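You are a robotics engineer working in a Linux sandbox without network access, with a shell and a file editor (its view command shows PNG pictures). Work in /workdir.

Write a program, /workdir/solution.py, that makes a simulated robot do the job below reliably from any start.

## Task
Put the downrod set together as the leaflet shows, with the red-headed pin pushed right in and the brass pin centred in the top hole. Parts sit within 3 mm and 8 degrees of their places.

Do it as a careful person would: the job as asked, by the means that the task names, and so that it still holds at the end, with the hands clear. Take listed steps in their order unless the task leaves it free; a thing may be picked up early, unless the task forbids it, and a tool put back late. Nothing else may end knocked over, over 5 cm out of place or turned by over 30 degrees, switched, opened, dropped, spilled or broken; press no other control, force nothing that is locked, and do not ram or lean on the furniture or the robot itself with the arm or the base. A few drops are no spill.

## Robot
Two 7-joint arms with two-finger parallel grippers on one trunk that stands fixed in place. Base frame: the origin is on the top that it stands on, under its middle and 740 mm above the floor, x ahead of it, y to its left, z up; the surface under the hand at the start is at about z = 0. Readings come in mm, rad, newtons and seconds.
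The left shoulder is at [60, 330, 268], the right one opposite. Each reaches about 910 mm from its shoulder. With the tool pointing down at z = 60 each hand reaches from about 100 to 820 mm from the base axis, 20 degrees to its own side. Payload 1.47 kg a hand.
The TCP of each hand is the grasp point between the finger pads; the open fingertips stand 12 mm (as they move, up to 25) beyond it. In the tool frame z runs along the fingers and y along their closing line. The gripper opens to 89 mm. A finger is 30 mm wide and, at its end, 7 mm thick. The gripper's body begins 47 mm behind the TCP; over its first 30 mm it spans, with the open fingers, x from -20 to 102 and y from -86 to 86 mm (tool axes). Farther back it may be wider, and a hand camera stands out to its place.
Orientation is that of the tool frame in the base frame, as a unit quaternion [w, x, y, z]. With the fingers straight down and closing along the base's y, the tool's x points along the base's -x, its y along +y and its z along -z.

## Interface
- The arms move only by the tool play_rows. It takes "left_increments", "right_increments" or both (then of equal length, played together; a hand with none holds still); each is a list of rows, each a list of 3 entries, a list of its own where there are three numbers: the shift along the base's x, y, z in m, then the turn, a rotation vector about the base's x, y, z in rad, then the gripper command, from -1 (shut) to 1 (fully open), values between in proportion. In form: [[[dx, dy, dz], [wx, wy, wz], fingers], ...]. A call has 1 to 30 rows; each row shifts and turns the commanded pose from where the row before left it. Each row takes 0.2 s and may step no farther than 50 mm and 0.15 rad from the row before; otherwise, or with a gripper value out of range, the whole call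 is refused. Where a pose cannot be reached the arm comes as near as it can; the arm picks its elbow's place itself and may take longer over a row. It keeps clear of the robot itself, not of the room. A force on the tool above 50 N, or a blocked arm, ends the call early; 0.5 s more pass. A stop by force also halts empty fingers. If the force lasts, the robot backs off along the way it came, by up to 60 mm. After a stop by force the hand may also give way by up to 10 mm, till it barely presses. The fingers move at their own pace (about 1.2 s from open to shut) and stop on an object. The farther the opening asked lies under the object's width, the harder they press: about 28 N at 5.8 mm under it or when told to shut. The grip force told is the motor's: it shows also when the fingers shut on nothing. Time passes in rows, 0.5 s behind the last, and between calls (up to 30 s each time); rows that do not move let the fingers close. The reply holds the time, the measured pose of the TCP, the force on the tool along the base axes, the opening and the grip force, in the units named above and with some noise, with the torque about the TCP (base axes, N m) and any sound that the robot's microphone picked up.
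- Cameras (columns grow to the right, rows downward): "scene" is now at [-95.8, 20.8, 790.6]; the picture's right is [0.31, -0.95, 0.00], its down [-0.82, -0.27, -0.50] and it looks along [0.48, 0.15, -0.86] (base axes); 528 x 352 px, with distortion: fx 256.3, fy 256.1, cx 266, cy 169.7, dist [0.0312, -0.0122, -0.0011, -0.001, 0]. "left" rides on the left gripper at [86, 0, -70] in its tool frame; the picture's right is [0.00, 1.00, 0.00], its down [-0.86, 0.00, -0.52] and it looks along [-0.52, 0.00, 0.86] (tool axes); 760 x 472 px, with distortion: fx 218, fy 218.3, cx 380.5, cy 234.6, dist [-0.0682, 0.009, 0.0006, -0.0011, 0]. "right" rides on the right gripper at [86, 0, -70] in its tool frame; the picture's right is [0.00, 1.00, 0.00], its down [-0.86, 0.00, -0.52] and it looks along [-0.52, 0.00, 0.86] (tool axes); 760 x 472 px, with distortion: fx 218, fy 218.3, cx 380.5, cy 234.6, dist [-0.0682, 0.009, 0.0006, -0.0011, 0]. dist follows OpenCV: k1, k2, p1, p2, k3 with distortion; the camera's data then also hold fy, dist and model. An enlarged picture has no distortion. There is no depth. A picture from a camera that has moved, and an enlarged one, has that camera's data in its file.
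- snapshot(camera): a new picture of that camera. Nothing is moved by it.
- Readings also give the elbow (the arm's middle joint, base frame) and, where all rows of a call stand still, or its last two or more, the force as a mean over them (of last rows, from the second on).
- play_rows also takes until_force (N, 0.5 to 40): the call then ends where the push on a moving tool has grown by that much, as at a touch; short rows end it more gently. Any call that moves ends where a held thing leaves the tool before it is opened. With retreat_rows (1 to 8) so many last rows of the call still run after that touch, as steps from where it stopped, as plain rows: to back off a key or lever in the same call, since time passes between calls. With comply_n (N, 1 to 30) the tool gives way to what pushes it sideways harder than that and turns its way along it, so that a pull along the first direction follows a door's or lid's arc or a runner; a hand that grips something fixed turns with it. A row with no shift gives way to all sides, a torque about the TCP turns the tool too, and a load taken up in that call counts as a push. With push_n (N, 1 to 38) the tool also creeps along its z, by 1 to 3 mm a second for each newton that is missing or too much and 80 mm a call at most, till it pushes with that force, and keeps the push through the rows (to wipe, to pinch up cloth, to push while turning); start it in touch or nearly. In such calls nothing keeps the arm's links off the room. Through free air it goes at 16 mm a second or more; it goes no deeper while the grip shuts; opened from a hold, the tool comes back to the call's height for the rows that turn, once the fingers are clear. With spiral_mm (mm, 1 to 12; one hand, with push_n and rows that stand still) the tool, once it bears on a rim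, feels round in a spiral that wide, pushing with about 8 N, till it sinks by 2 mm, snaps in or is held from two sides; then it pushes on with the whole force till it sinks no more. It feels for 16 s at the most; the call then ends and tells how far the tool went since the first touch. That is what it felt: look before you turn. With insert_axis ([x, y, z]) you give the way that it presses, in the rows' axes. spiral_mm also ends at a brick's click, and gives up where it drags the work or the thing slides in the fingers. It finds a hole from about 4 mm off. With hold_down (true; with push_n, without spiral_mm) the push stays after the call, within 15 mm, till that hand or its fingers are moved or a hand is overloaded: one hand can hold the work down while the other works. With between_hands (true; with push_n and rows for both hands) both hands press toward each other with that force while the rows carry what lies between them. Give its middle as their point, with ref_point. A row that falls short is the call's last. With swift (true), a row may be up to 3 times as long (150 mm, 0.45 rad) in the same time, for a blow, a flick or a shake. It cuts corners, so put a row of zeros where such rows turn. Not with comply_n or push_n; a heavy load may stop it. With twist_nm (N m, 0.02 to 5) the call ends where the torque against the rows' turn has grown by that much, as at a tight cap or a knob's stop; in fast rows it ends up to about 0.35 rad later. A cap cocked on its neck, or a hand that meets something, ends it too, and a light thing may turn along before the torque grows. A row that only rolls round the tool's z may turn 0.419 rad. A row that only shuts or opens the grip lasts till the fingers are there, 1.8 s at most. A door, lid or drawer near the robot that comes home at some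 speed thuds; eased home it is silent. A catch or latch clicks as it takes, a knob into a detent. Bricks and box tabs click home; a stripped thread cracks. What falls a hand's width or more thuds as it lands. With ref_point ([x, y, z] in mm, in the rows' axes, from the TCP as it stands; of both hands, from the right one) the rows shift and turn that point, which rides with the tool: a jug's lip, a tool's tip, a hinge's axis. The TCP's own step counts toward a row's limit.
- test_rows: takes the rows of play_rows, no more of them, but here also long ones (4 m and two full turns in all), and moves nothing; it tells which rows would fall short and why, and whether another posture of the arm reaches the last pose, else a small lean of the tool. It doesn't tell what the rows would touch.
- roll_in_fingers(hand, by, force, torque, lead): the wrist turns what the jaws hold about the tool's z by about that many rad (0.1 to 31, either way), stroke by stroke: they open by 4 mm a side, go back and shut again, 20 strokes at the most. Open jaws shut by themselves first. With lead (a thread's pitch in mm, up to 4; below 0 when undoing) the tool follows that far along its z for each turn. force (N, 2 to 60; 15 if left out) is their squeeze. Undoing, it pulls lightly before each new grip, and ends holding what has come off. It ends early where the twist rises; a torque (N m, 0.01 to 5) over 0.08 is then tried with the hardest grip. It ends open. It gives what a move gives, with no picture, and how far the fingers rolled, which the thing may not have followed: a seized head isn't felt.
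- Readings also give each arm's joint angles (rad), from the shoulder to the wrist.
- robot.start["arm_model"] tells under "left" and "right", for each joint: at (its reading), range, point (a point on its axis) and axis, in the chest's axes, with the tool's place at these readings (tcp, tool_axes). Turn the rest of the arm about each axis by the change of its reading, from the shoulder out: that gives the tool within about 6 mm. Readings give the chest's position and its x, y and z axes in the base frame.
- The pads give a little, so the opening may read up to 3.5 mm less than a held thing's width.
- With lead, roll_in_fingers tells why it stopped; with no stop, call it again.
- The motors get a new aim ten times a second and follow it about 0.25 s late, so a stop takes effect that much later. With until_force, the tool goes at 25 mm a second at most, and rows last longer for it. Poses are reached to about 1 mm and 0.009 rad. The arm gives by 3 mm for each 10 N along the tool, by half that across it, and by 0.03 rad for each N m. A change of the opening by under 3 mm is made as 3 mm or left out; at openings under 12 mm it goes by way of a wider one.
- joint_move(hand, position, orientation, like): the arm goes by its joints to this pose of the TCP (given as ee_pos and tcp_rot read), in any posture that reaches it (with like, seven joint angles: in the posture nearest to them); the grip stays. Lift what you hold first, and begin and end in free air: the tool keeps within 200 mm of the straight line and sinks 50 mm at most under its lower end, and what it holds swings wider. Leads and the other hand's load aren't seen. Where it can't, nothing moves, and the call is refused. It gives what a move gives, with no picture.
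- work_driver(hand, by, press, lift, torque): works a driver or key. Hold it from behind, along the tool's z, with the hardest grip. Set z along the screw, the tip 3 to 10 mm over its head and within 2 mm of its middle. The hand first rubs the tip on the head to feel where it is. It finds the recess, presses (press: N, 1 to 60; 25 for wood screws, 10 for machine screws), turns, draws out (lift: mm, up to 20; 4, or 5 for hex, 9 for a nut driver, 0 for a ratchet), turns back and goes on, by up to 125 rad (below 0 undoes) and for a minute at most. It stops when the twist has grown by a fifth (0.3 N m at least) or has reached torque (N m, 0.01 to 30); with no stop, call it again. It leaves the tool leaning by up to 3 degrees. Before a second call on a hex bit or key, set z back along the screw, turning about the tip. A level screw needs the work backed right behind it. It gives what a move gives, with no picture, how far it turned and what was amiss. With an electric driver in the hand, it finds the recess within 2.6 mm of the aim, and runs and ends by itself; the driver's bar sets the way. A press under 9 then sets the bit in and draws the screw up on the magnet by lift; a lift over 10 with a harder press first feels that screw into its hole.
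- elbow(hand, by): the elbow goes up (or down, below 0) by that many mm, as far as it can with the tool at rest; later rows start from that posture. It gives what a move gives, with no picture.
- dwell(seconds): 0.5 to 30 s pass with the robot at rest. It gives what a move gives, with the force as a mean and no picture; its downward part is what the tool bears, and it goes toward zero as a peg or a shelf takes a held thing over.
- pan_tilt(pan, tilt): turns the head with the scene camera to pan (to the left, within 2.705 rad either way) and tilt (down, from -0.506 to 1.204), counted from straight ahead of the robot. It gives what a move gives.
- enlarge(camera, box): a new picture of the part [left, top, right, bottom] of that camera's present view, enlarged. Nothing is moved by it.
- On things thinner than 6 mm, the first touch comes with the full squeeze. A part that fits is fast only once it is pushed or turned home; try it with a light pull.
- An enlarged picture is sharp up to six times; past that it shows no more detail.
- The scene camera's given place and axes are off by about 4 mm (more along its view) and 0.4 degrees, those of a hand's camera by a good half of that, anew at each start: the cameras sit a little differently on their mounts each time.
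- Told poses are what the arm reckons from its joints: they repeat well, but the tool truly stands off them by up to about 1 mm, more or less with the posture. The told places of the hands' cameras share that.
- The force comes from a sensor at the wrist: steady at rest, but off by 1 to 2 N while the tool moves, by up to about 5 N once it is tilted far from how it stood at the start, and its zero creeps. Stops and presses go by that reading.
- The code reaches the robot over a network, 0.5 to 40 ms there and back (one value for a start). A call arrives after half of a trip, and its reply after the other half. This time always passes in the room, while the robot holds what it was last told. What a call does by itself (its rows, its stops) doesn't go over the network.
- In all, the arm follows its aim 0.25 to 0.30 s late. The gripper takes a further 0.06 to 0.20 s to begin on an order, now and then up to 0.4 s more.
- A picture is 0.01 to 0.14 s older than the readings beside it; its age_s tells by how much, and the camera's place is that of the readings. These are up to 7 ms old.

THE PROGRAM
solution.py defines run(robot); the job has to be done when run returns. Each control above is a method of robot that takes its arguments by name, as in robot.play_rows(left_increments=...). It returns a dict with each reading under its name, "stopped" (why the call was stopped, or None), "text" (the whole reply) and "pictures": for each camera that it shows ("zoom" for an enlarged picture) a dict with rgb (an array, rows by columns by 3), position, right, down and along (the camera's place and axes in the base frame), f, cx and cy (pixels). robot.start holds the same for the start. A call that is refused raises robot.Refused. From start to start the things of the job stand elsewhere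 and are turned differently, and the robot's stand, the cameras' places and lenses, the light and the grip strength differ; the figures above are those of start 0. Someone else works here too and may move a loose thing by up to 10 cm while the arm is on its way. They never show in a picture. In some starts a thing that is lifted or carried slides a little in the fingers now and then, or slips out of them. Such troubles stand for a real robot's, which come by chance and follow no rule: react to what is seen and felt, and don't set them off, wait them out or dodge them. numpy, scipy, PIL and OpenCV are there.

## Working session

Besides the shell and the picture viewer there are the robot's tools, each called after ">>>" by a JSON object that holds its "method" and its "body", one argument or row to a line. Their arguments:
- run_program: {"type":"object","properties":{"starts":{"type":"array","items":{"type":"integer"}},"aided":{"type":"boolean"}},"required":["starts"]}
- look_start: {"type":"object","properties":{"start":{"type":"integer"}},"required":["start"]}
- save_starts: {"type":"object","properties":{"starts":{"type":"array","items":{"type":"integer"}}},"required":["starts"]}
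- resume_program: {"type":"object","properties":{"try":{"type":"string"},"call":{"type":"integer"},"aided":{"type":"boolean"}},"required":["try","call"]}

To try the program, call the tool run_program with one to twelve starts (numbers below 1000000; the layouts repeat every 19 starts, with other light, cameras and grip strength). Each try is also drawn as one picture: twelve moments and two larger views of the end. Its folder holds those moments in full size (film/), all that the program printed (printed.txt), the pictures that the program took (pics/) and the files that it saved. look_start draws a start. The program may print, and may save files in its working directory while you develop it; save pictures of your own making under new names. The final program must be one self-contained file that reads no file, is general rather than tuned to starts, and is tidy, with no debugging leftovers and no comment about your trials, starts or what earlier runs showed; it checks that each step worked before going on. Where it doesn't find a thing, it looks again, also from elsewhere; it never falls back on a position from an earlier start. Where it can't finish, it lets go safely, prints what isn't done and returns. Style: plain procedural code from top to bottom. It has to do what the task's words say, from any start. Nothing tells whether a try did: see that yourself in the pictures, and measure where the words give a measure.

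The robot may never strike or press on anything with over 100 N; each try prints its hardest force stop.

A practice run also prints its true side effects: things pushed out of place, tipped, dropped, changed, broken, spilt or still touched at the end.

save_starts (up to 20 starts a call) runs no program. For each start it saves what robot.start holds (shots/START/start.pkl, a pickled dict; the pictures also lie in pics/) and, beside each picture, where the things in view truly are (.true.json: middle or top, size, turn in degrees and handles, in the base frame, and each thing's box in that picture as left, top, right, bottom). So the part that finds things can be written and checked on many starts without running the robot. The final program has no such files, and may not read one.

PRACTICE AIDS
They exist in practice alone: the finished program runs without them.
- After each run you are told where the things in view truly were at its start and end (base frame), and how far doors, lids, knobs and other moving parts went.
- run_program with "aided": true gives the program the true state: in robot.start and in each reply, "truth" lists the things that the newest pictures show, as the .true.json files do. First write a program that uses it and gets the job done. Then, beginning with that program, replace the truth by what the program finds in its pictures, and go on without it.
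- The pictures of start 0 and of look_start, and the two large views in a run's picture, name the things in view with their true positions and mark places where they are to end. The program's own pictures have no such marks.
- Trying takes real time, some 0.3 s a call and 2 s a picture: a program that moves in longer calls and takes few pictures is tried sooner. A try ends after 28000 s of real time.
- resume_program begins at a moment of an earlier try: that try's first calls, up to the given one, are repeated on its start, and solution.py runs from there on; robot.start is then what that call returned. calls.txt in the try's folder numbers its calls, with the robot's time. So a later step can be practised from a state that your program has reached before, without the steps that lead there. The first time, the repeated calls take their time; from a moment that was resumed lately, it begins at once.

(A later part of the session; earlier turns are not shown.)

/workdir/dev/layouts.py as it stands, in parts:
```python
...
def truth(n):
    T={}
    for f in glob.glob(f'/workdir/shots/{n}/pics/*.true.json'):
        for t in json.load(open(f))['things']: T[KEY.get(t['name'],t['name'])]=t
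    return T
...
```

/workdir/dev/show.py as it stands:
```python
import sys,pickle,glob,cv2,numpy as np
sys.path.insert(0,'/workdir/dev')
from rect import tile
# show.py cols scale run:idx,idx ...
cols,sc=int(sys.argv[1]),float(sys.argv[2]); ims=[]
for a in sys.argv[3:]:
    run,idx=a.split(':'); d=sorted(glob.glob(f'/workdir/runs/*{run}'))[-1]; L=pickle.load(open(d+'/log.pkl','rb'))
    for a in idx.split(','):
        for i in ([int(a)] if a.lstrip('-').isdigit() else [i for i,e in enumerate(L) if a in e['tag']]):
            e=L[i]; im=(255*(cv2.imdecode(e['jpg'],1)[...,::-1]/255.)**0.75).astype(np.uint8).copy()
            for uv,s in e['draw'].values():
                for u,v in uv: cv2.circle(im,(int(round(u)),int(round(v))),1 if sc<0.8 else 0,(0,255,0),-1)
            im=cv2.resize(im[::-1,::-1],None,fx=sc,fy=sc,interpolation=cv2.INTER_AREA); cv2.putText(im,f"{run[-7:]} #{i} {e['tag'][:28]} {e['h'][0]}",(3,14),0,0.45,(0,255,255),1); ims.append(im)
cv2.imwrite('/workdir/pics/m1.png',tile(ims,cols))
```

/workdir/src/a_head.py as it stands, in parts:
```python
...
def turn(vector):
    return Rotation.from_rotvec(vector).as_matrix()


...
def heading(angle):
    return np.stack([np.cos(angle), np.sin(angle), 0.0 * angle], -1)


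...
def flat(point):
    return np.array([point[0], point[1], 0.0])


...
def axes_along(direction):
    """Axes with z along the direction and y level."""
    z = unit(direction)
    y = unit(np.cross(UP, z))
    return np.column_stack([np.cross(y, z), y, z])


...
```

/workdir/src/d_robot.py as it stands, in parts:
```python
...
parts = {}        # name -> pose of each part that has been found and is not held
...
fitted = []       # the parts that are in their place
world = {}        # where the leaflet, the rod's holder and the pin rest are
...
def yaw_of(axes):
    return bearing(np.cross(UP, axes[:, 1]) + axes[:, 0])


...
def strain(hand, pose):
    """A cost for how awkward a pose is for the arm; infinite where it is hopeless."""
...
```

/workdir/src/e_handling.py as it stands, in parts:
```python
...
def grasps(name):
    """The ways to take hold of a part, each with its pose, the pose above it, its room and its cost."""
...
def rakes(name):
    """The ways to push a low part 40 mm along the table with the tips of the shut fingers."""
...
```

>>> {"method": "run_program", "body": {
  "starts": [63,68,51,52,53,54,55,56,57,58,59,60]
}}

```text
start 63: the program ran to its end; ended at 539 s after 380 calls; force stops 0; side effects: none; picture: runs/031_start63/film.png
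truly, at the start (base frame, mm): motor coupling middle [439.0, -144.0, 18.0], turned 145.0 degrees; short downrod middle [223.0, 18.0, 73.0], turned -15.0 degrees; red-headed pin middle [322.0, -409.0, 5.0], turned 17.0 degrees; coupling cover middle [184.0, -272.0, 23.0], turned -127.0 degrees; trim ring middle [320.0, -35.0, 6.0], turned -58.0 degrees; ceiling cup middle [525.0, -385.0, 23.0], turned 124.0 degrees; hanger ball middle [557.0, -522.0, 15.0], turned 147.0 degrees; brass pin middle [310.0, -244.0, 3.0], turned 155.0 degrees; downrod leaflet middle [491.0, 63.0, 133.0], turned -46.0 degrees
truly, at the end (base frame, mm): motor coupling middle [258.0, -116.0, 18.0], turned 135.0 degrees; short downrod middle [258.0, -116.0, 78.0], turned -45.0 degrees; red-headed pin middle [262.0, -120.0, 22.0], turned -45.0 degrees; coupling cover middle [258.0, -116.0, 29.0], turned -79.0 degrees; trim ring middle [257.0, -116.0, 58.0], turned -17.0 degrees; ceiling cup middle [258.0, -115.0, 86.0], turned -117.0 degrees; hanger ball middle [258.0, -115.0, 81.0], turned -105.0 degrees; brass pin middle [258.0, -117.0, 133.0], turned -46.0 degrees; downrod leaflet middle [491.0, 63.0, 133.0], turned -46.0 degrees
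The downrod set is together.

start 68: the program ran to its end; ended at 524 s after 384 calls; force stops 0; side effects: none; picture: runs/031_start68/film.png
truly, at the start (base frame, mm): motor coupling middle [137.0, -241.0, 18.0], turned 30.0 degrees; short downrod middle [152.0, 88.0, 73.0], turned -15.0 degrees; red-headed pin middle [211.0, -294.0, 5.0], turned -128.0 degrees; coupling cover middle [195.0, -91.0, 23.0], turned -93.0 degrees; trim ring middle [288.0, 3.0, 6.0], turned -46.0 degrees; ceiling cup middle [517.0, -367.0, 23.0], turned 84.0 degrees; hanger ball middle [466.0, -169.0, 15.0], turned -73.0 degrees; brass pin middle [395.0, -121.0, 3.0], turned 17.0 degrees; downrod leaflet middle [526.0, 68.0, 133.0], turned -44.0 degrees
truly, at the end (base frame, mm): short downrod middle [290.0, -121.0, 78.0], turned -134.0 degrees; coupling cover middle [290.0, -122.0, 29.0], turned -154.0 degrees; trim ring middle [290.0, -121.0, 58.0], turned -75.0 degrees; ceiling cup middle [290.0, -121.0, 86.0], turned 157.0 degrees; hanger ball middle [290.0, -121.0, 81.0], turned -28.0 degrees; brass pin middle [291.0, -121.0, 133.0], turned 46.0 degrees; downrod leaflet middle [526.0, 68.0, 133.0], turned -44.0 degrees
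coupling: the fingers closed to 0 mm, not on the coupling
The downrod set is together.

start 51: the program ran to its end; ended at 487 s after 343 calls; force stops 0; side effects: none; picture: runs/031_start51/film.png
truly, at the start (base frame, mm): motor coupling middle [353.0, -120.0, 18.0], turned -72.0 degrees; short downrod middle [370.0, 155.0, 73.0], turned -60.0 degrees; red-headed pin middle [188.0, -163.0, 5.0], turned 27.0 degrees; coupling cover middle [283.0, 61.0, 23.0], turned -179.0 degrees; trim ring middle [138.0, 82.0, 6.0], turned 71.0 degrees; ceiling cup middle [222.0, -397.0, 23.0], turned -82.0 degrees; hanger ball middle [233.0, -89.0, 15.0], turned 157.0 degrees; brass pin middle [429.0, -201.0, 3.0], turned 5.0 degrees; downrod leaflet middle [598.0, -75.0, 133.0], turned -84.0 degrees
truly, at the end (base frame, mm): motor coupling middle [370.0, -70.0, 18.0], turned -90.0 degrees; short downrod middle [370.0, -70.0, 78.0], turned -91.0 degrees; coupling cover middle [370.0, -70.0, 29.0], turned 162.0 degrees; trim ring middle [370.0, -70.0, 58.0], turned 84.0 degrees; ceiling cup middle [369.0, -69.0, 86.0], turned 84.0 degrees; hanger ball middle [370.0, -70.0, 81.0], turned 128.0 degrees; brass pin middle [370.0, -70.0, 133.0], turned 88.0 degrees
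ceiling cup: the ceiling cup slipped out of the fingers
The downrod set is together.

start 52: the program ran to its end; ended at 582 s after 399 calls; force stops 0; side effects: none; picture: runs/031_start52/film.png
truly, at the start (base frame, mm): motor coupling middle [362.0, 53.0, 18.0], turned -4.0 degrees; short downrod middle [320.0, 455.0, 73.0], turned -60.0 degrees; red-headed pin middle [212.0, 76.0, 16.0], turned -90.0 degrees; coupling cover middle [207.0, 336.0, 23.0], turned -14.0 degrees; trim ring middle [250.0, 203.0, 6.0], turned -165.0 degrees; ceiling cup middle [118.0, 205.0, 23.0], turned -2.0 degrees; hanger ball middle [105.0, 61.0, 15.0], turned -130.0 degrees; brass pin middle [356.0, 189.0, 3.0], turned 53.0 degrees; downrod leaflet middle [554.0, 242.0, 133.0], turned -82.0 degrees
truly, at the end (base frame, mm): motor coupling middle [281.0, -60.0, 18.0], turned -45.0 degrees; short downrod middle [281.0, -61.0, 78.0], turned -45.0 degrees; red-headed pin middle [284.0, -64.0, 22.0], turned -45.0 degrees; coupling cover middle [281.0, -60.0, 29.0], turned -75.0 degrees; trim ring middle [281.0, -61.0, 58.0], turned 164.0 degrees; ceiling cup middle [281.0, -60.0, 86.0], turned 86.0 degrees; hanger ball middle [281.0, -61.0, 81.0], turned -84.0 degrees; brass pin middle [280.0, -60.0, 133.0], turned -45.0 degrees; downrod leaflet middle [554.0, 242.0, 133.0], turned -82.0 degrees
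trim ring: the trim ring slipped out of the fingers
The downrod set is together.

start 53: the program ran to its end; ended at 580 s after 398 calls; force stops 0; side effects: none; picture: runs/031_start53/film.png
truly, at the start (base frame, mm): motor coupling middle [367.0, 138.0, 18.0], turned -14.0 degrees; short downrod middle [320.0, 405.0, 73.0], turned -60.0 degrees; red-headed pin middle [203.0, -74.0, 5.0], turned -59.0 degrees; coupling cover middle [190.0, 186.0, 23.0], turned -55.0 degrees; trim ring middle [86.0, 153.0, 6.0], turned -11.0 degrees; ceiling cup middle [93.0, -118.0, 23.0], turned 94.0 degrees; hanger ball middle [383.0, -8.0, 15.0], turned 18.0 degrees; brass pin middle [274.0, 128.0, 3.0], turned -62.0 degrees; downrod leaflet middle [579.0, 168.0, 133.0], turned -92.0 degrees
truly, at the end (base frame, mm): motor coupling middle [310.0, -141.0, 18.0], turned -60.0 degrees; short downrod middle [310.0, -141.0, 78.0], turned -60.0 degrees; red-headed pin middle [313.0, -145.0, 22.0], turned -61.0 degrees; coupling cover middle [310.0, -140.0, 29.0], turned -74.0 degrees; trim ring middle [310.0, -141.0, 58.0], turned 33.0 degrees; ceiling cup middle [311.0, -141.0, 86.0], turned 108.0 degrees; hanger ball middle [310.0, -140.0, 81.0], turned 3.0 degrees; brass pin middle [310.0, -141.0, 133.0], turned -62.0 degrees
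The downrod set is together.

start 54: the program ran to its end; ended at 600 s after 390 calls; force stops 0; side effects: none; picture: runs/031_start54/film.png
truly, at the start (base frame, mm): motor coupling middle [382.0, 180.0, 18.0], turned 32.0 degrees; short downrod middle [320.0, 405.0, 73.0], turned -60.0 degrees; red-headed pin middle [208.0, 95.0, 5.0], turned 8.0 degrees; coupling cover middle [170.0, 389.0, 23.0], turned 109.0 degrees; trim ring middle [76.0, 192.0, 6.0], turned 88.0 degrees; ceiling cup middle [332.0, -98.0, 23.0], turned -153.0 degrees; hanger ball middle [142.0, -26.0, 15.0], turned -99.0 degrees; brass pin middle [216.0, 203.0, 3.0], turned 76.0 degrees; downrod leaflet middle [585.0, 65.0, 133.0], turned -94.0 degrees
truly, at the end (base frame, mm): motor coupling middle [360.0, 142.0, 18.0], turned 60.0 degrees; short downrod middle [360.0, 141.0, 78.0], turned -119.0 degrees; red-headed pin middle [358.0, 137.0, 22.0], turned -120.0 degrees; coupling cover middle [360.0, 141.0, 29.0], turned 65.0 degrees; trim ring middle [360.0, 141.0, 58.0], turned 152.0 degrees; ceiling cup middle [360.0, 141.0, 86.0], turned -164.0 degrees; hanger ball middle [360.0, 141.0, 81.0], turned -54.0 degrees; brass pin middle [360.0, 142.0, 133.0], turned -119.0 degrees
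trim ring: the trim ring slipped out of the fingers
ceiling cup: the ceiling cup slipped out of the fingers
ceiling cup: the fingers closed to 0 mm, not on the ceiling cup
brass pin: the brass pin slipped out of the fingers
The downrod set is together.

start 55: the program ran to its end; ended at 498 s after 343 calls; force stops 0; side effects: none; picture: runs/031_start55/film.png
truly, at the start (base frame, mm): motor coupling middle [191.0, 104.0, 18.0], turned 108.0 degrees; short downrod middle [370.0, 355.0, 73.0], turned -60.0 degrees; red-headed pin middle [172.0, -18.0, 5.0], turned 27.0 degrees; coupling cover middle [217.0, 219.0, 23.0], turned 30.0 degrees; trim ring middle [345.0, 209.0, 6.0], turned -10.0 degrees; ceiling cup middle [219.0, -118.0, 23.0], turned 66.0 degrees; hanger ball middle [424.0, 114.0, 15.0], turned -2.0 degrees; brass pin middle [333.0, 136.0, 3.0], turned -95.0 degrees; downrod leaflet middle [593.0, 36.0, 133.0], turned -98.0 degrees
truly, at the end (base frame, mm): motor coupling middle [198.0, 87.0, 18.0], turned 30.0 degrees; short downrod middle [198.0, 87.0, 78.0], turned -150.0 degrees; coupling cover middle [198.0, 87.0, 29.0], turned -77.0 degrees; trim ring middle [198.0, 87.0, 58.0], turned -74.0 degrees; ceiling cup middle [198.0, 87.0, 86.0], turned 20.0 degrees; hanger ball middle [198.0, 87.0, 81.0], turned -92.0 degrees; brass pin middle [199.0, 88.0, 133.0], turned -151.0 degrees
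cover: the cover slipped out of the fingers
The downrod set is together.

start 56: the program ran to its end; ended at 551 s after 411 calls; force stops 0; side effects: none; picture: runs/031_start56/film.png
truly, at the start (base frame, mm): motor coupling middle [323.0, -20.0, 18.0], turned 124.0 degrees; short downrod middle [370.0, 255.0, 73.0], turned -60.0 degrees; red-headed pin middle [158.0, -212.0, 5.0], turned 130.0 degrees; coupling cover middle [145.0, 72.0, 23.0], turned 5.0 degrees; trim ring middle [416.0, 322.0, 6.0], turned -20.0 degrees; ceiling cup middle [370.0, -281.0, 23.0], turned 81.0 degrees; hanger ball middle [252.0, 73.0, 15.0], turned 74.0 degrees; brass pin middle [332.0, -117.0, 6.0], turned -94.0 degrees; downrod leaflet middle [608.0, 120.0, 133.0], turned -98.0 degrees
truly, at the end (base frame, mm): motor coupling middle [381.0, 20.0, 18.0], turned 121.0 degrees; short downrod middle [381.0, 20.0, 78.0], turned -58.0 degrees; coupling cover middle [381.0, 20.0, 29.0], turned 47.0 degrees; trim ring middle [381.0, 20.0, 58.0], turned -76.0 degrees; ceiling cup middle [381.0, 20.0, 86.0], turned 111.0 degrees; hanger ball middle [381.0, 20.0, 81.0], turned 105.0 degrees; brass pin middle [332.0, -117.0, 6.0], turned -94.0 degrees
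rod: the rod slipped out of the fingers
trim ring: the trim ring slipped out of the fingers
brass pin: there is no room to take the brass pin
brass pin: there is no room to take the brass pin
brass pin: there is no room to take the brass pin
brass pin: there is no room to take the brass pin
brass pin: there is no room to take the brass pin
brass pin: there is no room to take the brass pin
brass pin: there is no room to take the brass pin
brass pin: there is no room to take the brass pin
brass pin: there is no room to take the brass pin
Not done: brass pin

start 57: the program ran to its end; ended at 585 s after 400 calls; force stops 0; side effects: none; picture: runs/031_start57/film.png
truly, at the start (base frame, mm): motor coupling middle [408.0, 221.0, 18.0], turned -171.0 degrees; short downrod middle [370.0, 405.0, 73.0], turned -60.0 degrees; red-headed pin middle [428.0, 70.0, 5.0], turned -121.0 degrees; coupling cover middle [204.0, 430.0, 23.0], turned 135.0 degrees; trim ring middle [300.0, 315.0, 6.0], turned 62.0 degrees; ceiling cup middle [410.0, -83.0, 23.0], turned -43.0 degrees; hanger ball middle [190.0, 142.0, 15.0], turned -90.0 degrees; brass pin middle [302.0, 54.0, 6.0], turned -131.0 degrees; downrod leaflet middle [613.0, 196.0, 133.0], turned -93.0 degrees
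truly, at the end (base frame, mm): motor coupling middle [231.0, -121.0, 18.0], turned 106.0 degrees; short downrod middle [231.0, -121.0, 78.0], turned -75.0 degrees; red-headed pin middle [230.0, -116.0, 22.0], turned 105.0 degrees; coupling cover middle [231.0, -121.0, 29.0], turned -71.0 degrees; trim ring middle [231.0, -121.0, 58.0], turned 4.0 degrees; ceiling cup middle [231.0, -122.0, 86.0], turned -88.0 degrees; hanger ball middle [231.0, -121.0, 81.0], turned -104.0 degrees; brass pin middle [231.0, -121.0, 133.0], turned -75.0 degrees
coupling: the coupling slipped out of the fingers
hanger ball: the hanger ball slipped out of the fingers
brass pin: the brass pin slipped out of the fingers
The downrod set is together.

start 58: the program ran to its end; ended at 536 s after 362 calls; force stops 0; side effects: none; picture: runs/031_start58/film.png
truly, at the start (base frame, mm): motor coupling middle [355.0, 108.0, 18.0], turned -136.0 degrees; short downrod middle [320.0, 505.0, 73.0], turned -60.0 degrees; red-headed pin middle [175.0, 247.0, 5.0], turned -154.0 degrees; coupling cover middle [381.0, 234.0, 23.0], turned 45.0 degrees; trim ring middle [244.0, 553.0, 6.0], turned 120.0 degrees; ceiling cup middle [204.0, 15.0, 23.0], turned 81.0 degrees; hanger ball middle [280.0, 339.0, 15.0], turned -45.0 degrees; brass pin middle [301.0, 245.0, 3.0], turned 98.0 degrees; downrod leaflet middle [571.0, 237.0, 133.0], turned -91.0 degrees
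truly, at the end (base frame, mm): motor coupling middle [228.0, -159.0, 18.0], turned -76.0 degrees; short downrod middle [228.0, -158.0, 78.0], turned 105.0 degrees; red-headed pin middle [229.0, -164.0, 22.0], turned -76.0 degrees; coupling cover middle [228.0, -159.0, 29.0], turned 1.0 degrees; trim ring middle [228.0, -159.0, 58.0], turned 61.0 degrees; ceiling cup middle [228.0, -158.0, 86.0], turned 81.0 degrees; hanger ball middle [228.0, -159.0, 81.0], turned -120.0 degrees; brass pin middle [228.0, -159.0, 133.0], turned 105.0 degrees; downrod leaflet middle [571.0, 237.0, 133.0], turned -91.0 degrees
The downrod set is together.

start 59: the program ran to its end; ended at 675 s after 462 calls; force stops 0; side effects: none; picture: runs/031_start59/film.png
truly, at the start (base frame, mm): motor coupling middle [119.0, 84.0, 18.0], turned 83.0 degrees; short downrod middle [370.0, 455.0, 73.0], turned -60.0 degrees; red-headed pin middle [322.0, 177.0, 5.0], turned 22.0 degrees; coupling cover middle [418.0, 196.0, 23.0], turned -84.0 degrees; trim ring middle [359.0, 362.0, 6.0], turned -142.0 degrees; ceiling cup middle [356.0, -32.0, 23.0], turned 43.0 degrees; hanger ball middle [246.0, 332.0, 15.0], turned -148.0 degrees; brass pin middle [263.0, 257.0, 3.0], turned 166.0 degrees; downrod leaflet middle [616.0, 171.0, 133.0], turned -88.0 degrees
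truly, at the end (base frame, mm): short downrod middle [220.0, -153.0, 78.0], turned 106.0 degrees; red-headed pin middle [219.0, -148.0, 22.0], turned 107.0 degrees; coupling cover middle [221.0, -154.0, 29.0], turned -135.0 degrees; trim ring middle [220.0, -154.0, 58.0], turned 111.0 degrees; ceiling cup middle [221.0, -154.0, 86.0], turned 22.0 degrees; hanger ball middle [220.0, -154.0, 81.0], turned 123.0 degrees; brass pin middle [220.0, -153.0, 133.0], turned 107.0 degrees
rod: the rod slipped out of the fingers
rod: the rod slipped out of the fingers
ceiling cup: the ceiling cup slipped out of the fingers
The downrod set is together.

start 60: the program ran to its end; ended at 504 s after 347 calls; force stops 0; side effects: none; picture: runs/031_start60/film.png
truly, at the start (base frame, mm): motor coupling middle [227.0, 196.0, 18.0], turned 53.0 degrees; short downrod middle [370.0, 455.0, 73.0], turned -60.0 degrees; red-headed pin middle [106.0, 114.0, 5.0], turned -87.0 degrees; coupling cover middle [291.0, 329.0, 23.0], turned -115.0 degrees; trim ring middle [503.0, 412.0, 6.0], turned 3.0 degrees; ceiling cup middle [409.0, -92.0, 23.0], turned -4.0 degrees; hanger ball middle [418.0, 214.0, 15.0], turned -95.0 degrees; brass pin middle [440.0, 23.0, 3.0], turned 57.0 degrees; downrod leaflet middle [622.0, 146.0, 133.0], turned -91.0 degrees
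truly, at the end (base frame, mm): motor coupling middle [220.0, -67.0, 18.0], turned 106.0 degrees; short downrod middle [220.0, -67.0, 78.0], turned -74.0 degrees; coupling cover middle [220.0, -67.0, 29.0], turned 158.0 degrees; trim ring middle [220.0, -68.0, 58.0], turned -176.0 degrees; ceiling cup middle [219.0, -67.0, 86.0], turned -50.0 degrees; hanger ball middle [219.0, -68.0, 81.0], turned -169.0 degrees; brass pin middle [220.0, -68.0, 133.0], turned 107.0 degrees
The downrod set is together.
```

```bash
cd /workdir && grep -A34 -m1 "== STEP brass" runs/031_start56/log.txt | cut -c1-520; grep "scan #" runs/031_start56/log.txt | sed 's/.*(array/(array/' | uniq -c | head -30; grep -n "fit rest" runs/031_start56/log.txt | head -4 | cut -c1-200
```

```text
 441.2 == STEP brass
 444.9 r approach<close_in 7 [ 269.6 -143.   171. ] yaw 86 lean 0 F [-0.1, 0.1, -0.2] w 18.5 q [ 0.5 -0.6  0.2  2.8  0.2  1.  -0.9]  
 444.9   scan # 74 {'brass': [333.0, -117.0]} (array([ 289.99, -124.69]), 0)
 444.9   fit brass measure<close_in # [75] 0.70 at [ 331.53 -138.32    3.  ] d [ 0.07 -0.01  0.  ] rot [0.   0.   0.14] yaw 0.0
 444.9   fit rest measure<close_in # [75] 0.55 at [ 289.76 -124.58    0.  ] d [-0.23  0.12  0.  ] rot [0.   0.   0.08] yaw -0.1
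 448.1 r approach<close_in 4 [ 331.2 -145.2   71. ] yaw 85 lean 0 F [-0.2, 0.1, -0.2] w 18.5 q [ 0.4 -0.2  0.2  2.7  0.1  0.6 -0.9]  
 448.1   fit brass measure<close_in # [75] 0.70 at [ 331.54 -138.32    3.  ] d [ 0. -0.  0.] rot [0. 0. 0.] yaw 0.0
 448.1   fit brass measure<close_in # [75, 76] 0.75 at [ 330.75 -137.7     6.41] d [-3.41  0.83  0.55] rot [-0.12  1.43 -0.  ] yaw -94.7
 450.1 r approach<close_in 1 [ 330.  -144.8   75.3] yaw 85 lean 1 F [0.0, 0.1, -0.2] w 18.5 q [ 0.4 -0.2  0.2  2.7  0.   0.6 -0.9]  
 450.1   fit brass measure<close_in # [75] 0.77 at [ 330.65 -137.82    6.41] d [-0.11 -0.12  0.  ] rot [-0.    0.   -0.48] yaw -95.2
 450.1   fit brass measure<close_in # [75, 76, 77] 0.74 at [ 330.74 -137.66    6.54] d [-0.13 -0.08  0.16] rot [-0.57 -0.22  0.  ] yaw -95.2
 450.1   make_room brass [ 330.22 -144.15   29.81] leaflet 108.28855258416695 boxes [255.94 385.21 391.02 212.36 214.69  90.52  70.44  47.33  48.13  76.76  63.24  50.68  45.11  45.57   8.27   8.27  35.49  36.49 277.94 263.76   0.7   40.76  34.38  40.86  17.19  -0.34] low 4.200481771753651 {'brass': [332.0, -117.0, 6.0], 'coupling': [380.0, 20.0, 18.0], 'rod': [380.0, 20.0, 78.0], 'red': [378.0, 25.0, 22.0], 'cover': [380.0, 20.0, 29.0], 'ring': [380.0, 20.0, 58.0], 'cup': [380.0, 20.0, 86.0], 'ball': [380.0, 20.0, 
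 450.1 !! SETBACK there is no room to take the brass pin
 453.6 r recover<run 8 [ 329.8 -144.2  280.5] yaw 85 lean 1 F [-0.3, 0.0, -0.1] w 18.5 q [ 0.4 -0.5  0.2  2.4  0.1  1.3 -0.9]  
 453.6   scan # 78 {} (array([ 290.06, -124.32]), 0)
 453.6 == STEP brass
 456.6 r approach<close_in 5 [ 270.1 -139.2  174.6] yaw 85 lean 1 F [-0.1, 0.0, -0.2] w 18.5 q [ 0.5 -0.6  0.2  2.7  0.1  1.  -0.9]  
 456.6   scan # 79 {} (array([ 289.93, -124.58]), 0)
 456.6   fit brass measure<close_in # [80] 0.77 at [ 330.58 -137.75    6.54] d [-0.16 -0.09  0.  ] rot [ 0.    0.   -0.36] yaw -95.6
 456.6   fit rest measure<close_in # [80] 0.56 at [ 289.78 -124.5     0.  ] d [-0.14  0.08  0.  ] rot [0.   0.   0.16] yaw -0.2
 459.6 r approach<close_in 4 [ 329.8 -144.1   74.9] yaw 85 lean 1 F [-0.1, 0.0, -0.3] w 18.5 q [ 0.4 -0.2  0.2  2.7  0.   0.6 -0.9]  
 459.6   fit brass measure<close_in # [80] 0.77 at [ 330.58 -137.75    6.54] d [0. 0. 0.] rot [0. 0. 0.] yaw -95.6
 459.6   fit brass measure<close_in # [80, 81] 0.74 at [ 330.84 -137.84    5.91] d [ 0.63 -0.27 -0.06] rot [-0.29  0.7   0.  ] yaw -95.3
 459.6   make_room brass [ 330.34 -144.03   29.99] leaflet 108.40430535708389 boxes [255.53 384.43 390.17 212.86 215.65  89.13  68.94  46.05  46.85  75.28  61.83  49.18  43.65  44.11   7.24   7.24  34.58  35.58 276.82 262.53   0.7   40.76  34.47  41.09  17.27  -0.56] low 4.2008010745746915 {'brass': [333.0, -117.0, 5.0], 'coupling': [380.0, 20.0, 18.0], 'rod': [380.0, 20.0, 78.0], 'red': [378.0, 25.0, 22.0], 'cover': [380.0, 20.0, 29.0], 'ring': [380.0, 20.0, 58.0], 'cup': [380.0, 20.0, 86.0], 'ball': [380.0, 20.0,
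 459.6 !! SETBACK there is no room to take the brass pin
 463.2 r recover<run 8 [ 330.5 -144.3  280.5] yaw 85 lean 1 F [-0.3, 0.1, -0.1] w 18.5 q [ 0.4 -0.5  0.2  2.4  0.1  1.3 -1. ]  
 463.2   scan # 82 {} (array([ 289.69, -124.41]), 0)
 463.2 == STEP brass
 465.9 r approach<close_in 5 [ 270.5 -139.6  174.9] yaw 85 lean 2 F [-0.3, 0.0, -0.2] w 18.5 q [ 0.5 -0.6  0.3  2.7  0.2  1.  -0.9]  
 465.9   scan # 83 {} (array([ 289.77, -124.7 ]), 0)
 465.9   fit brass measure<close_in # [84] 0.77 at [ 330.57 -138.12    5.91] d [-0.27 -0.27  0.  ] rot [ 0.   -0.   -0.55] yaw -95.8
 465.9   fit rest measure<close_in # [84] 0.56 at [ 289.6  -124.66    0.  ] d [-0.17  0.05  0.  ] rot [0.   0.   0.16] yaw -0.1
 468.6 r approach<close_in 4 [ 330.1 -143.6   74.6] yaw 85 lean 2 F [-0.3, 0.0, -0.2] w 18.5 q [ 0.3 -0.2  0.3  2.7  0.   0.6 -0.9]  
 468.6   fit brass measure<close_in # [84] 0.77 at [ 330.54 -138.14    5.91] d [-0.02 -0.02  0.  ] rot [ 0.   -0.   -0.03] yaw -95.9
 468.6   fit brass measure<close_in # [84, 85] 0.75 at [ 330.7  -138.      5.48] d [ 0.42 -0.14  0.16] rot [-0.3   0.43 -0.  ] yaw -95.7
      3 (array([ 291.89, -122.97]), 0)
      1 (array([ 290.43, -121.64]), 0)
      1  148.9   attitude rod find_fallen<scan # [18] 0.67 mid [417.72 686.63  24.57] axis [-0.98 -0.04  0.18]
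      1 (array([ 290.43, -121.64]), 0)
      1 (array([ 290.46, -122.58]), 0)
      3 (array([ 290.53, -126.23]), 0)
      1  314.6   attitude ring find_fallen<scan # [52] 0.77 mid [422.69 314.73  11.21] axis [0.25 0.09 0.96]
      1  314.6   attitude ring find_fallen<scan # [52] 0.70 mid [371.01  42.97  13.81] axis [0.35 0.22 0.91]
      1 (array([ 290.53, -126.23]), 0)
      1  320.7   attitude ring find_fallen<scan # [53] 0.79 mid [421.79 313.88   6.1 ] axis [ 0.02 -0.    1.  ]
      1 (array([ 290.53, -126.23]), 0)
      1 (array([ 291.26, -124.85]), 0)
      1 (array([ 289.87, -123.33]), 0)
      1 (array([ 289.99, -124.69]), 0)
      1 (array([ 290.06, -124.32]), 0)
      1 (array([ 289.93, -124.58]), 0)
      1 (array([ 289.69, -124.41]), 0)
      1 (array([ 289.77, -124.7 ]), 0)
      1 (array([ 290.32, -125.27]), 0)
      1 (array([ 289.98, -124.79]), 0)
      1 (array([ 289.63, -124.5 ]), 0)
      1 (array([ 289.66, -124.55]), 0)
      1 (array([ 289.78, -124.97]), 0)
      1 (array([ 289.68, -124.64]), 0)
      1 (array([ 289.89, -124.65]), 0)
      1 (array([ 289.68, -124.52]), 0)
      1 (array([ 289.82, -124.64]), 0)
      1 (array([ 289.9 , -124.82]), 0)
      1 (array([ 289.96, -124.44]), 0)
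      1 (array([ 289.82, -124.51]), 0)
301: 444.9   fit rest measure<close_in # [75] 0.55 at [ 289.76 -124.58    0.  ] d [-0.23  0.12  0.  ] rot [0.   0.   0.08] yaw -0.1
316: 456.6   fit rest measure<close_in # [80] 0.56 at [ 289.78 -124.5     0.  ] d [-0.14  0.08  0.  ] rot [0.   0.   0.16] yaw -0.2
328: 465.9   fit rest measure<close_in # [84] 0.56 at [ 289.6  -124.66    0.  ] d [-0.17  0.05  0.  ] rot [0.   0.   0.16] yaw -0.1
344: 488.7   fit rest measure<close_in # [89] 0.56 at [ 289.84 -124.86    0.  ] d [-0.14 -0.07  0.  ] rot [0.   0.   0.24] yaw -0.1
```

```bash
cd /workdir && n=$(grep -A34 -m1 "== STEP brass" runs/031_start56/log.txt | grep -m1 "scan #" | awk '{print $4}'); python3 dev/show.py 2 0.8 031_start56:$n,$((n+1)),$((n+2)),$((n+3))
```

```text
(no output)
```

View /workdir/pics/m1.png

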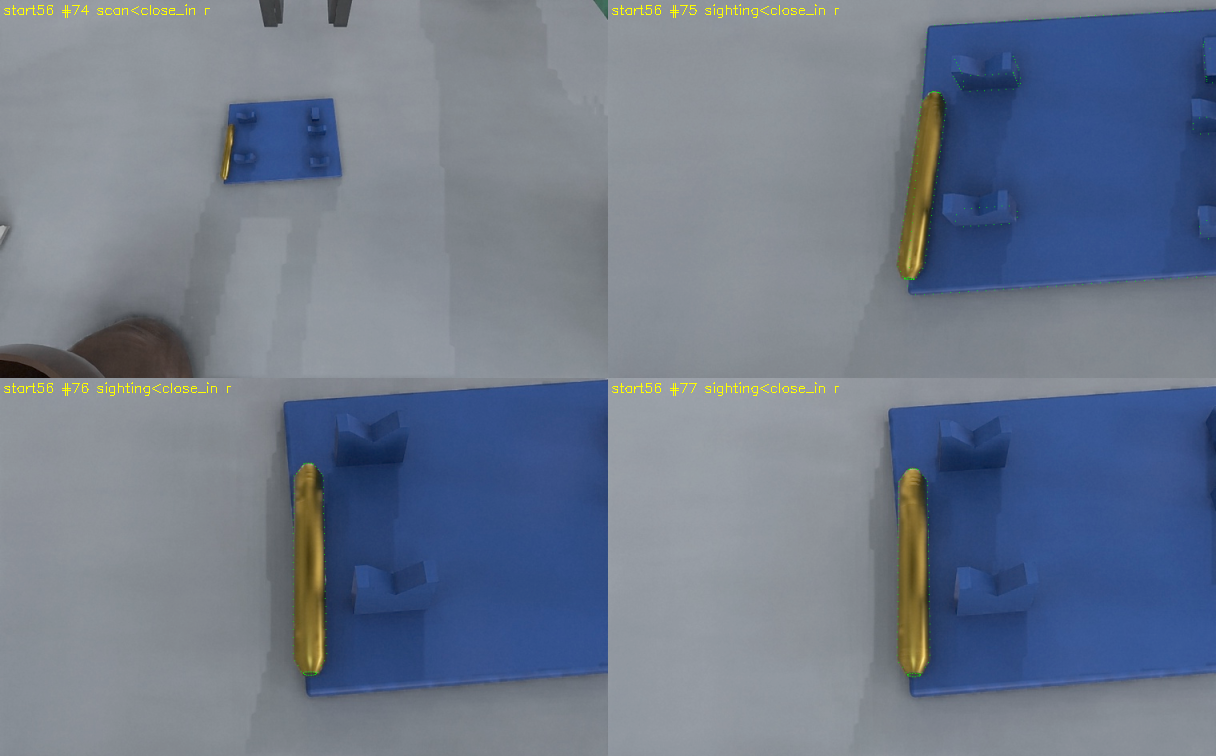

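```bash
cd /workdir && cat > /tmp/c.py <<'E'
import sys; sys.path[:0]=['/workdir','/workdir/dev']
import numpy as np, solution as S
from layouts import truth
T=truth(18)
c=np.array(T['leaflet']['centre']); a=np.radians(T['leaflet']['yaw'])+np.pi/2
S.world['leaflet']=(S.flat(c)-70*S.heading(a),S.turn(S.UP*a))
S.world['rest']=(np.array([289.76,-124.58,0]),S.LEVEL); S.world['holder']=np.array([370,255,0.])
S.parts['brass']=(np.array([330.74,-137.66,6.5]),S.axes_along(S.heading(np.radians(84.8))))
for k,z in dict(coupling=0,rod=5,**S.SEATS).items(): S.parts[k]=(np.array([380,20,z*1.]),S.LEVEL); S.fitted.append(k)
for g in sorted(S.grasps('brass'),key=lambda g:g['cost'])[:16]: print(round(g['cost']),round(g['room'],1),g['direct'],g['gap'],g['pose'][0].round(),np.degrees(S.yaw_of(g['pose'][1])).round(),g['pose'][1][:,2].round(2),[round(min(S.strain(h,g['pose']),999)) for h in S.SIDE])
print(len(list(S.rakes('brass'))))
for r in list(S.rakes('brass'))[:5]: print(r['cost'],r['goal'][0],r['then'][-1][0]-r['then'][0][0])
E
python3 /tmp/c.py; grep -h -A14 -m1 "== STEP brass" runs/02[56]_start37/log.txt runs/0*_start18/log.txt | grep "take\|approach\|fit brass" | cut -c1-170 | head -20;  grep -A60 -m1 "== STEP brass" runs/031_start56/log.txt | grep -c "unreach\|no way"
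```

```text
10 3.6 True 18 [335. -89.  30.] -95.0 [ 0.  0. -1.] [2, 5]
15 3.6 True 13 [335. -89.  30.] -95.0 [ 0.  0. -1.] [2, 5]
49 5.1 False 18 [335. -87.  30.] -95.0 [ 0.  0. -1.] [2, 5]
54 5.1 False 13 [335. -87.  30.] -95.0 [ 0.  0. -1.] [2, 5]
54 2.6 False 18 [335. -90.  30.] -95.0 [ 0.  0. -1.] [2, 5]
59 2.6 False 13 [335. -90.  30.] -95.0 [ 0.  0. -1.] [2, 5]
101 -0.5 True 18 [ 330. -145.   30.] 85.0 [ 0.  0. -1.] [9, 1]
106 -0.5 True 13 [ 330. -145.   30.] 85.0 [ 0.  0. -1.] [9, 1]
134 -0.3 False 18 [ 332. -122.   30.] -95.0 [ 0.  0. -1.] [3, 4]
136 -0.4 False 18 [ 333. -112.   30.] -95.0 [ 0.  0. -1.] [3, 5]
136 -0.5 False 18 [ 330. -145.   30.] -95.0 [ 0.  0. -1.] [3, 4]
137 -0.0 False 13 [ 332. -122.   30.] -95.0 [ 0.  0. -1.] [3, 4]
140 -0.3 False 18 [ 332. -123.   30.] -95.0 [ 0.  0. -1.] [3, 4]
140 -0.4 False 18 [ 330. -144.   30.] 85.0 [ 0.  0. -1.] [9, 1]
140 -0.4 False 18 [ 330. -144.   30.] -95.0 [ 0.  0. -1.] [3, 4]
141 -0.4 False 18 [334. -97.  30.] -95.0 [ 0.  0. -1.] [2, 5]
0
 429.7 l approach<pick 13 [277.1 -81.5 171.7] yaw -94 lean 0 F [-0.3, 0.5, 0.4] w 18.5 q [ 1.   0.1  0.1  2.2 -0.   0.9 -0.5]  
 429.7   fit brass measure<pick # [65] 0.71 at [ 332.34 -136.92    3.  ] d [-0.3   0.16  0.  ] rot [0.  0.  0.1] yaw 0.0
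 432.6 l approach<pick 4 [336.  -88.2  71.2] yaw -94 lean 0 F [-0.5, 0.9, 0.0] w 18.5 q [ 0.9  0.3  0.1  2.1 -0.   0.7 -0.6]  
 432.6   fit brass measure<pick # [65] 0.71 at [ 332.34 -136.92    3.  ] d [0. 0. 0.] rot [0.   0.   0.01] yaw 0.0
 432.6   fit brass measure<pick # [65, 66] 0.74 at [ 331.34 -137.77    6.56] d [-3.56  0.93 -0.93] rot [-0.22 -0.15  0.  ] yaw 85.6
 432.6   take brass {'cost': 48.3, 'room': 5.7, 'direct': 0.0}
 434.5 l move<take 1 [334.7 -86.9  74.4] yaw -94 lean 0 F [-0.3, 0.7, 0.3] w 18.5 q [ 0.9  0.3  0.1  2.1 -0.   0.7 -0.6]  
 437.3 l feel<take 9 [334.8 -87.1  29.3] yaw -94 lean 0 F [-0.6, 0.4, 0.2] w 18.5 q [ 1.   0.4  0.   2.1 -0.   0.6 -0.6]  
 438.9 l feel<take 5 [334.9 -87.1  28.5] yaw -94 lean 0 F [-0.7, 0.7, 0.7] w 18.5 q [ 1.   0.4  0.   2.1 -0.   0.6 -0.6] stopped in row 6 (left hand): the force on the to
 440.9 l grip<take 2 [334.9 -87.1  28.4] yaw -94 lean 0 F [-0.6, 0.5, 0.2] w 6.0 q [ 1.   0.4  0.   2.1 -0.   0.6 -0.6]  
 572.1 r approach<pick 9 [ 268.  -137.2  170.4] yaw 86 lean 0 F [0.4, 0.3, -0.8] w 17.6 q [ 0.7 -0.6  0.   2.8  0.   1.  -0.8]  
 572.1   fit brass measure<pick # [85] 0.70 at [ 331.13 -138.09    3.  ] d [0.07 0.69 0.  ] rot [0.   0.   0.58] yaw 0.0
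 580.1 r approach<pick 29 [ 330.4 -144.7   71.9] yaw -94 lean 0 F [0.5, 0.5, -0.7] w 17.6 q [-0.  -0.2  0.7  2.7  0.2  0.6  2.1]  
 580.9   fit brass measure<pick # [85] 0.70 at [ 331.13 -138.09    3.  ] d [ 0. -0.  0.] rot [0. 0. 0.] yaw 0.0
 580.9   fit brass measure<pick # [85, 86] 0.70 at [ 330.66 -137.52    5.12] d [-2.12  0.52  0.53] rot [-0.32 -0.71 -0.  ] yaw 85.7
 588.6 r approach<pick 9 [393.9 -92.8 175.1] yaw -94 lean 1 F [0.6, 0.3, -0.5] w 17.6 q [ 0.2 -0.2  0.4  2.4  0.1  0.9  2.2]  
 589.5   fit brass measure<pick # [89] 0.75 at [ 330.78 -137.78    5.12] d [ 0.13 -0.26  0.  ] rot [-0.    0.    0.07] yaw 85.8
0
```

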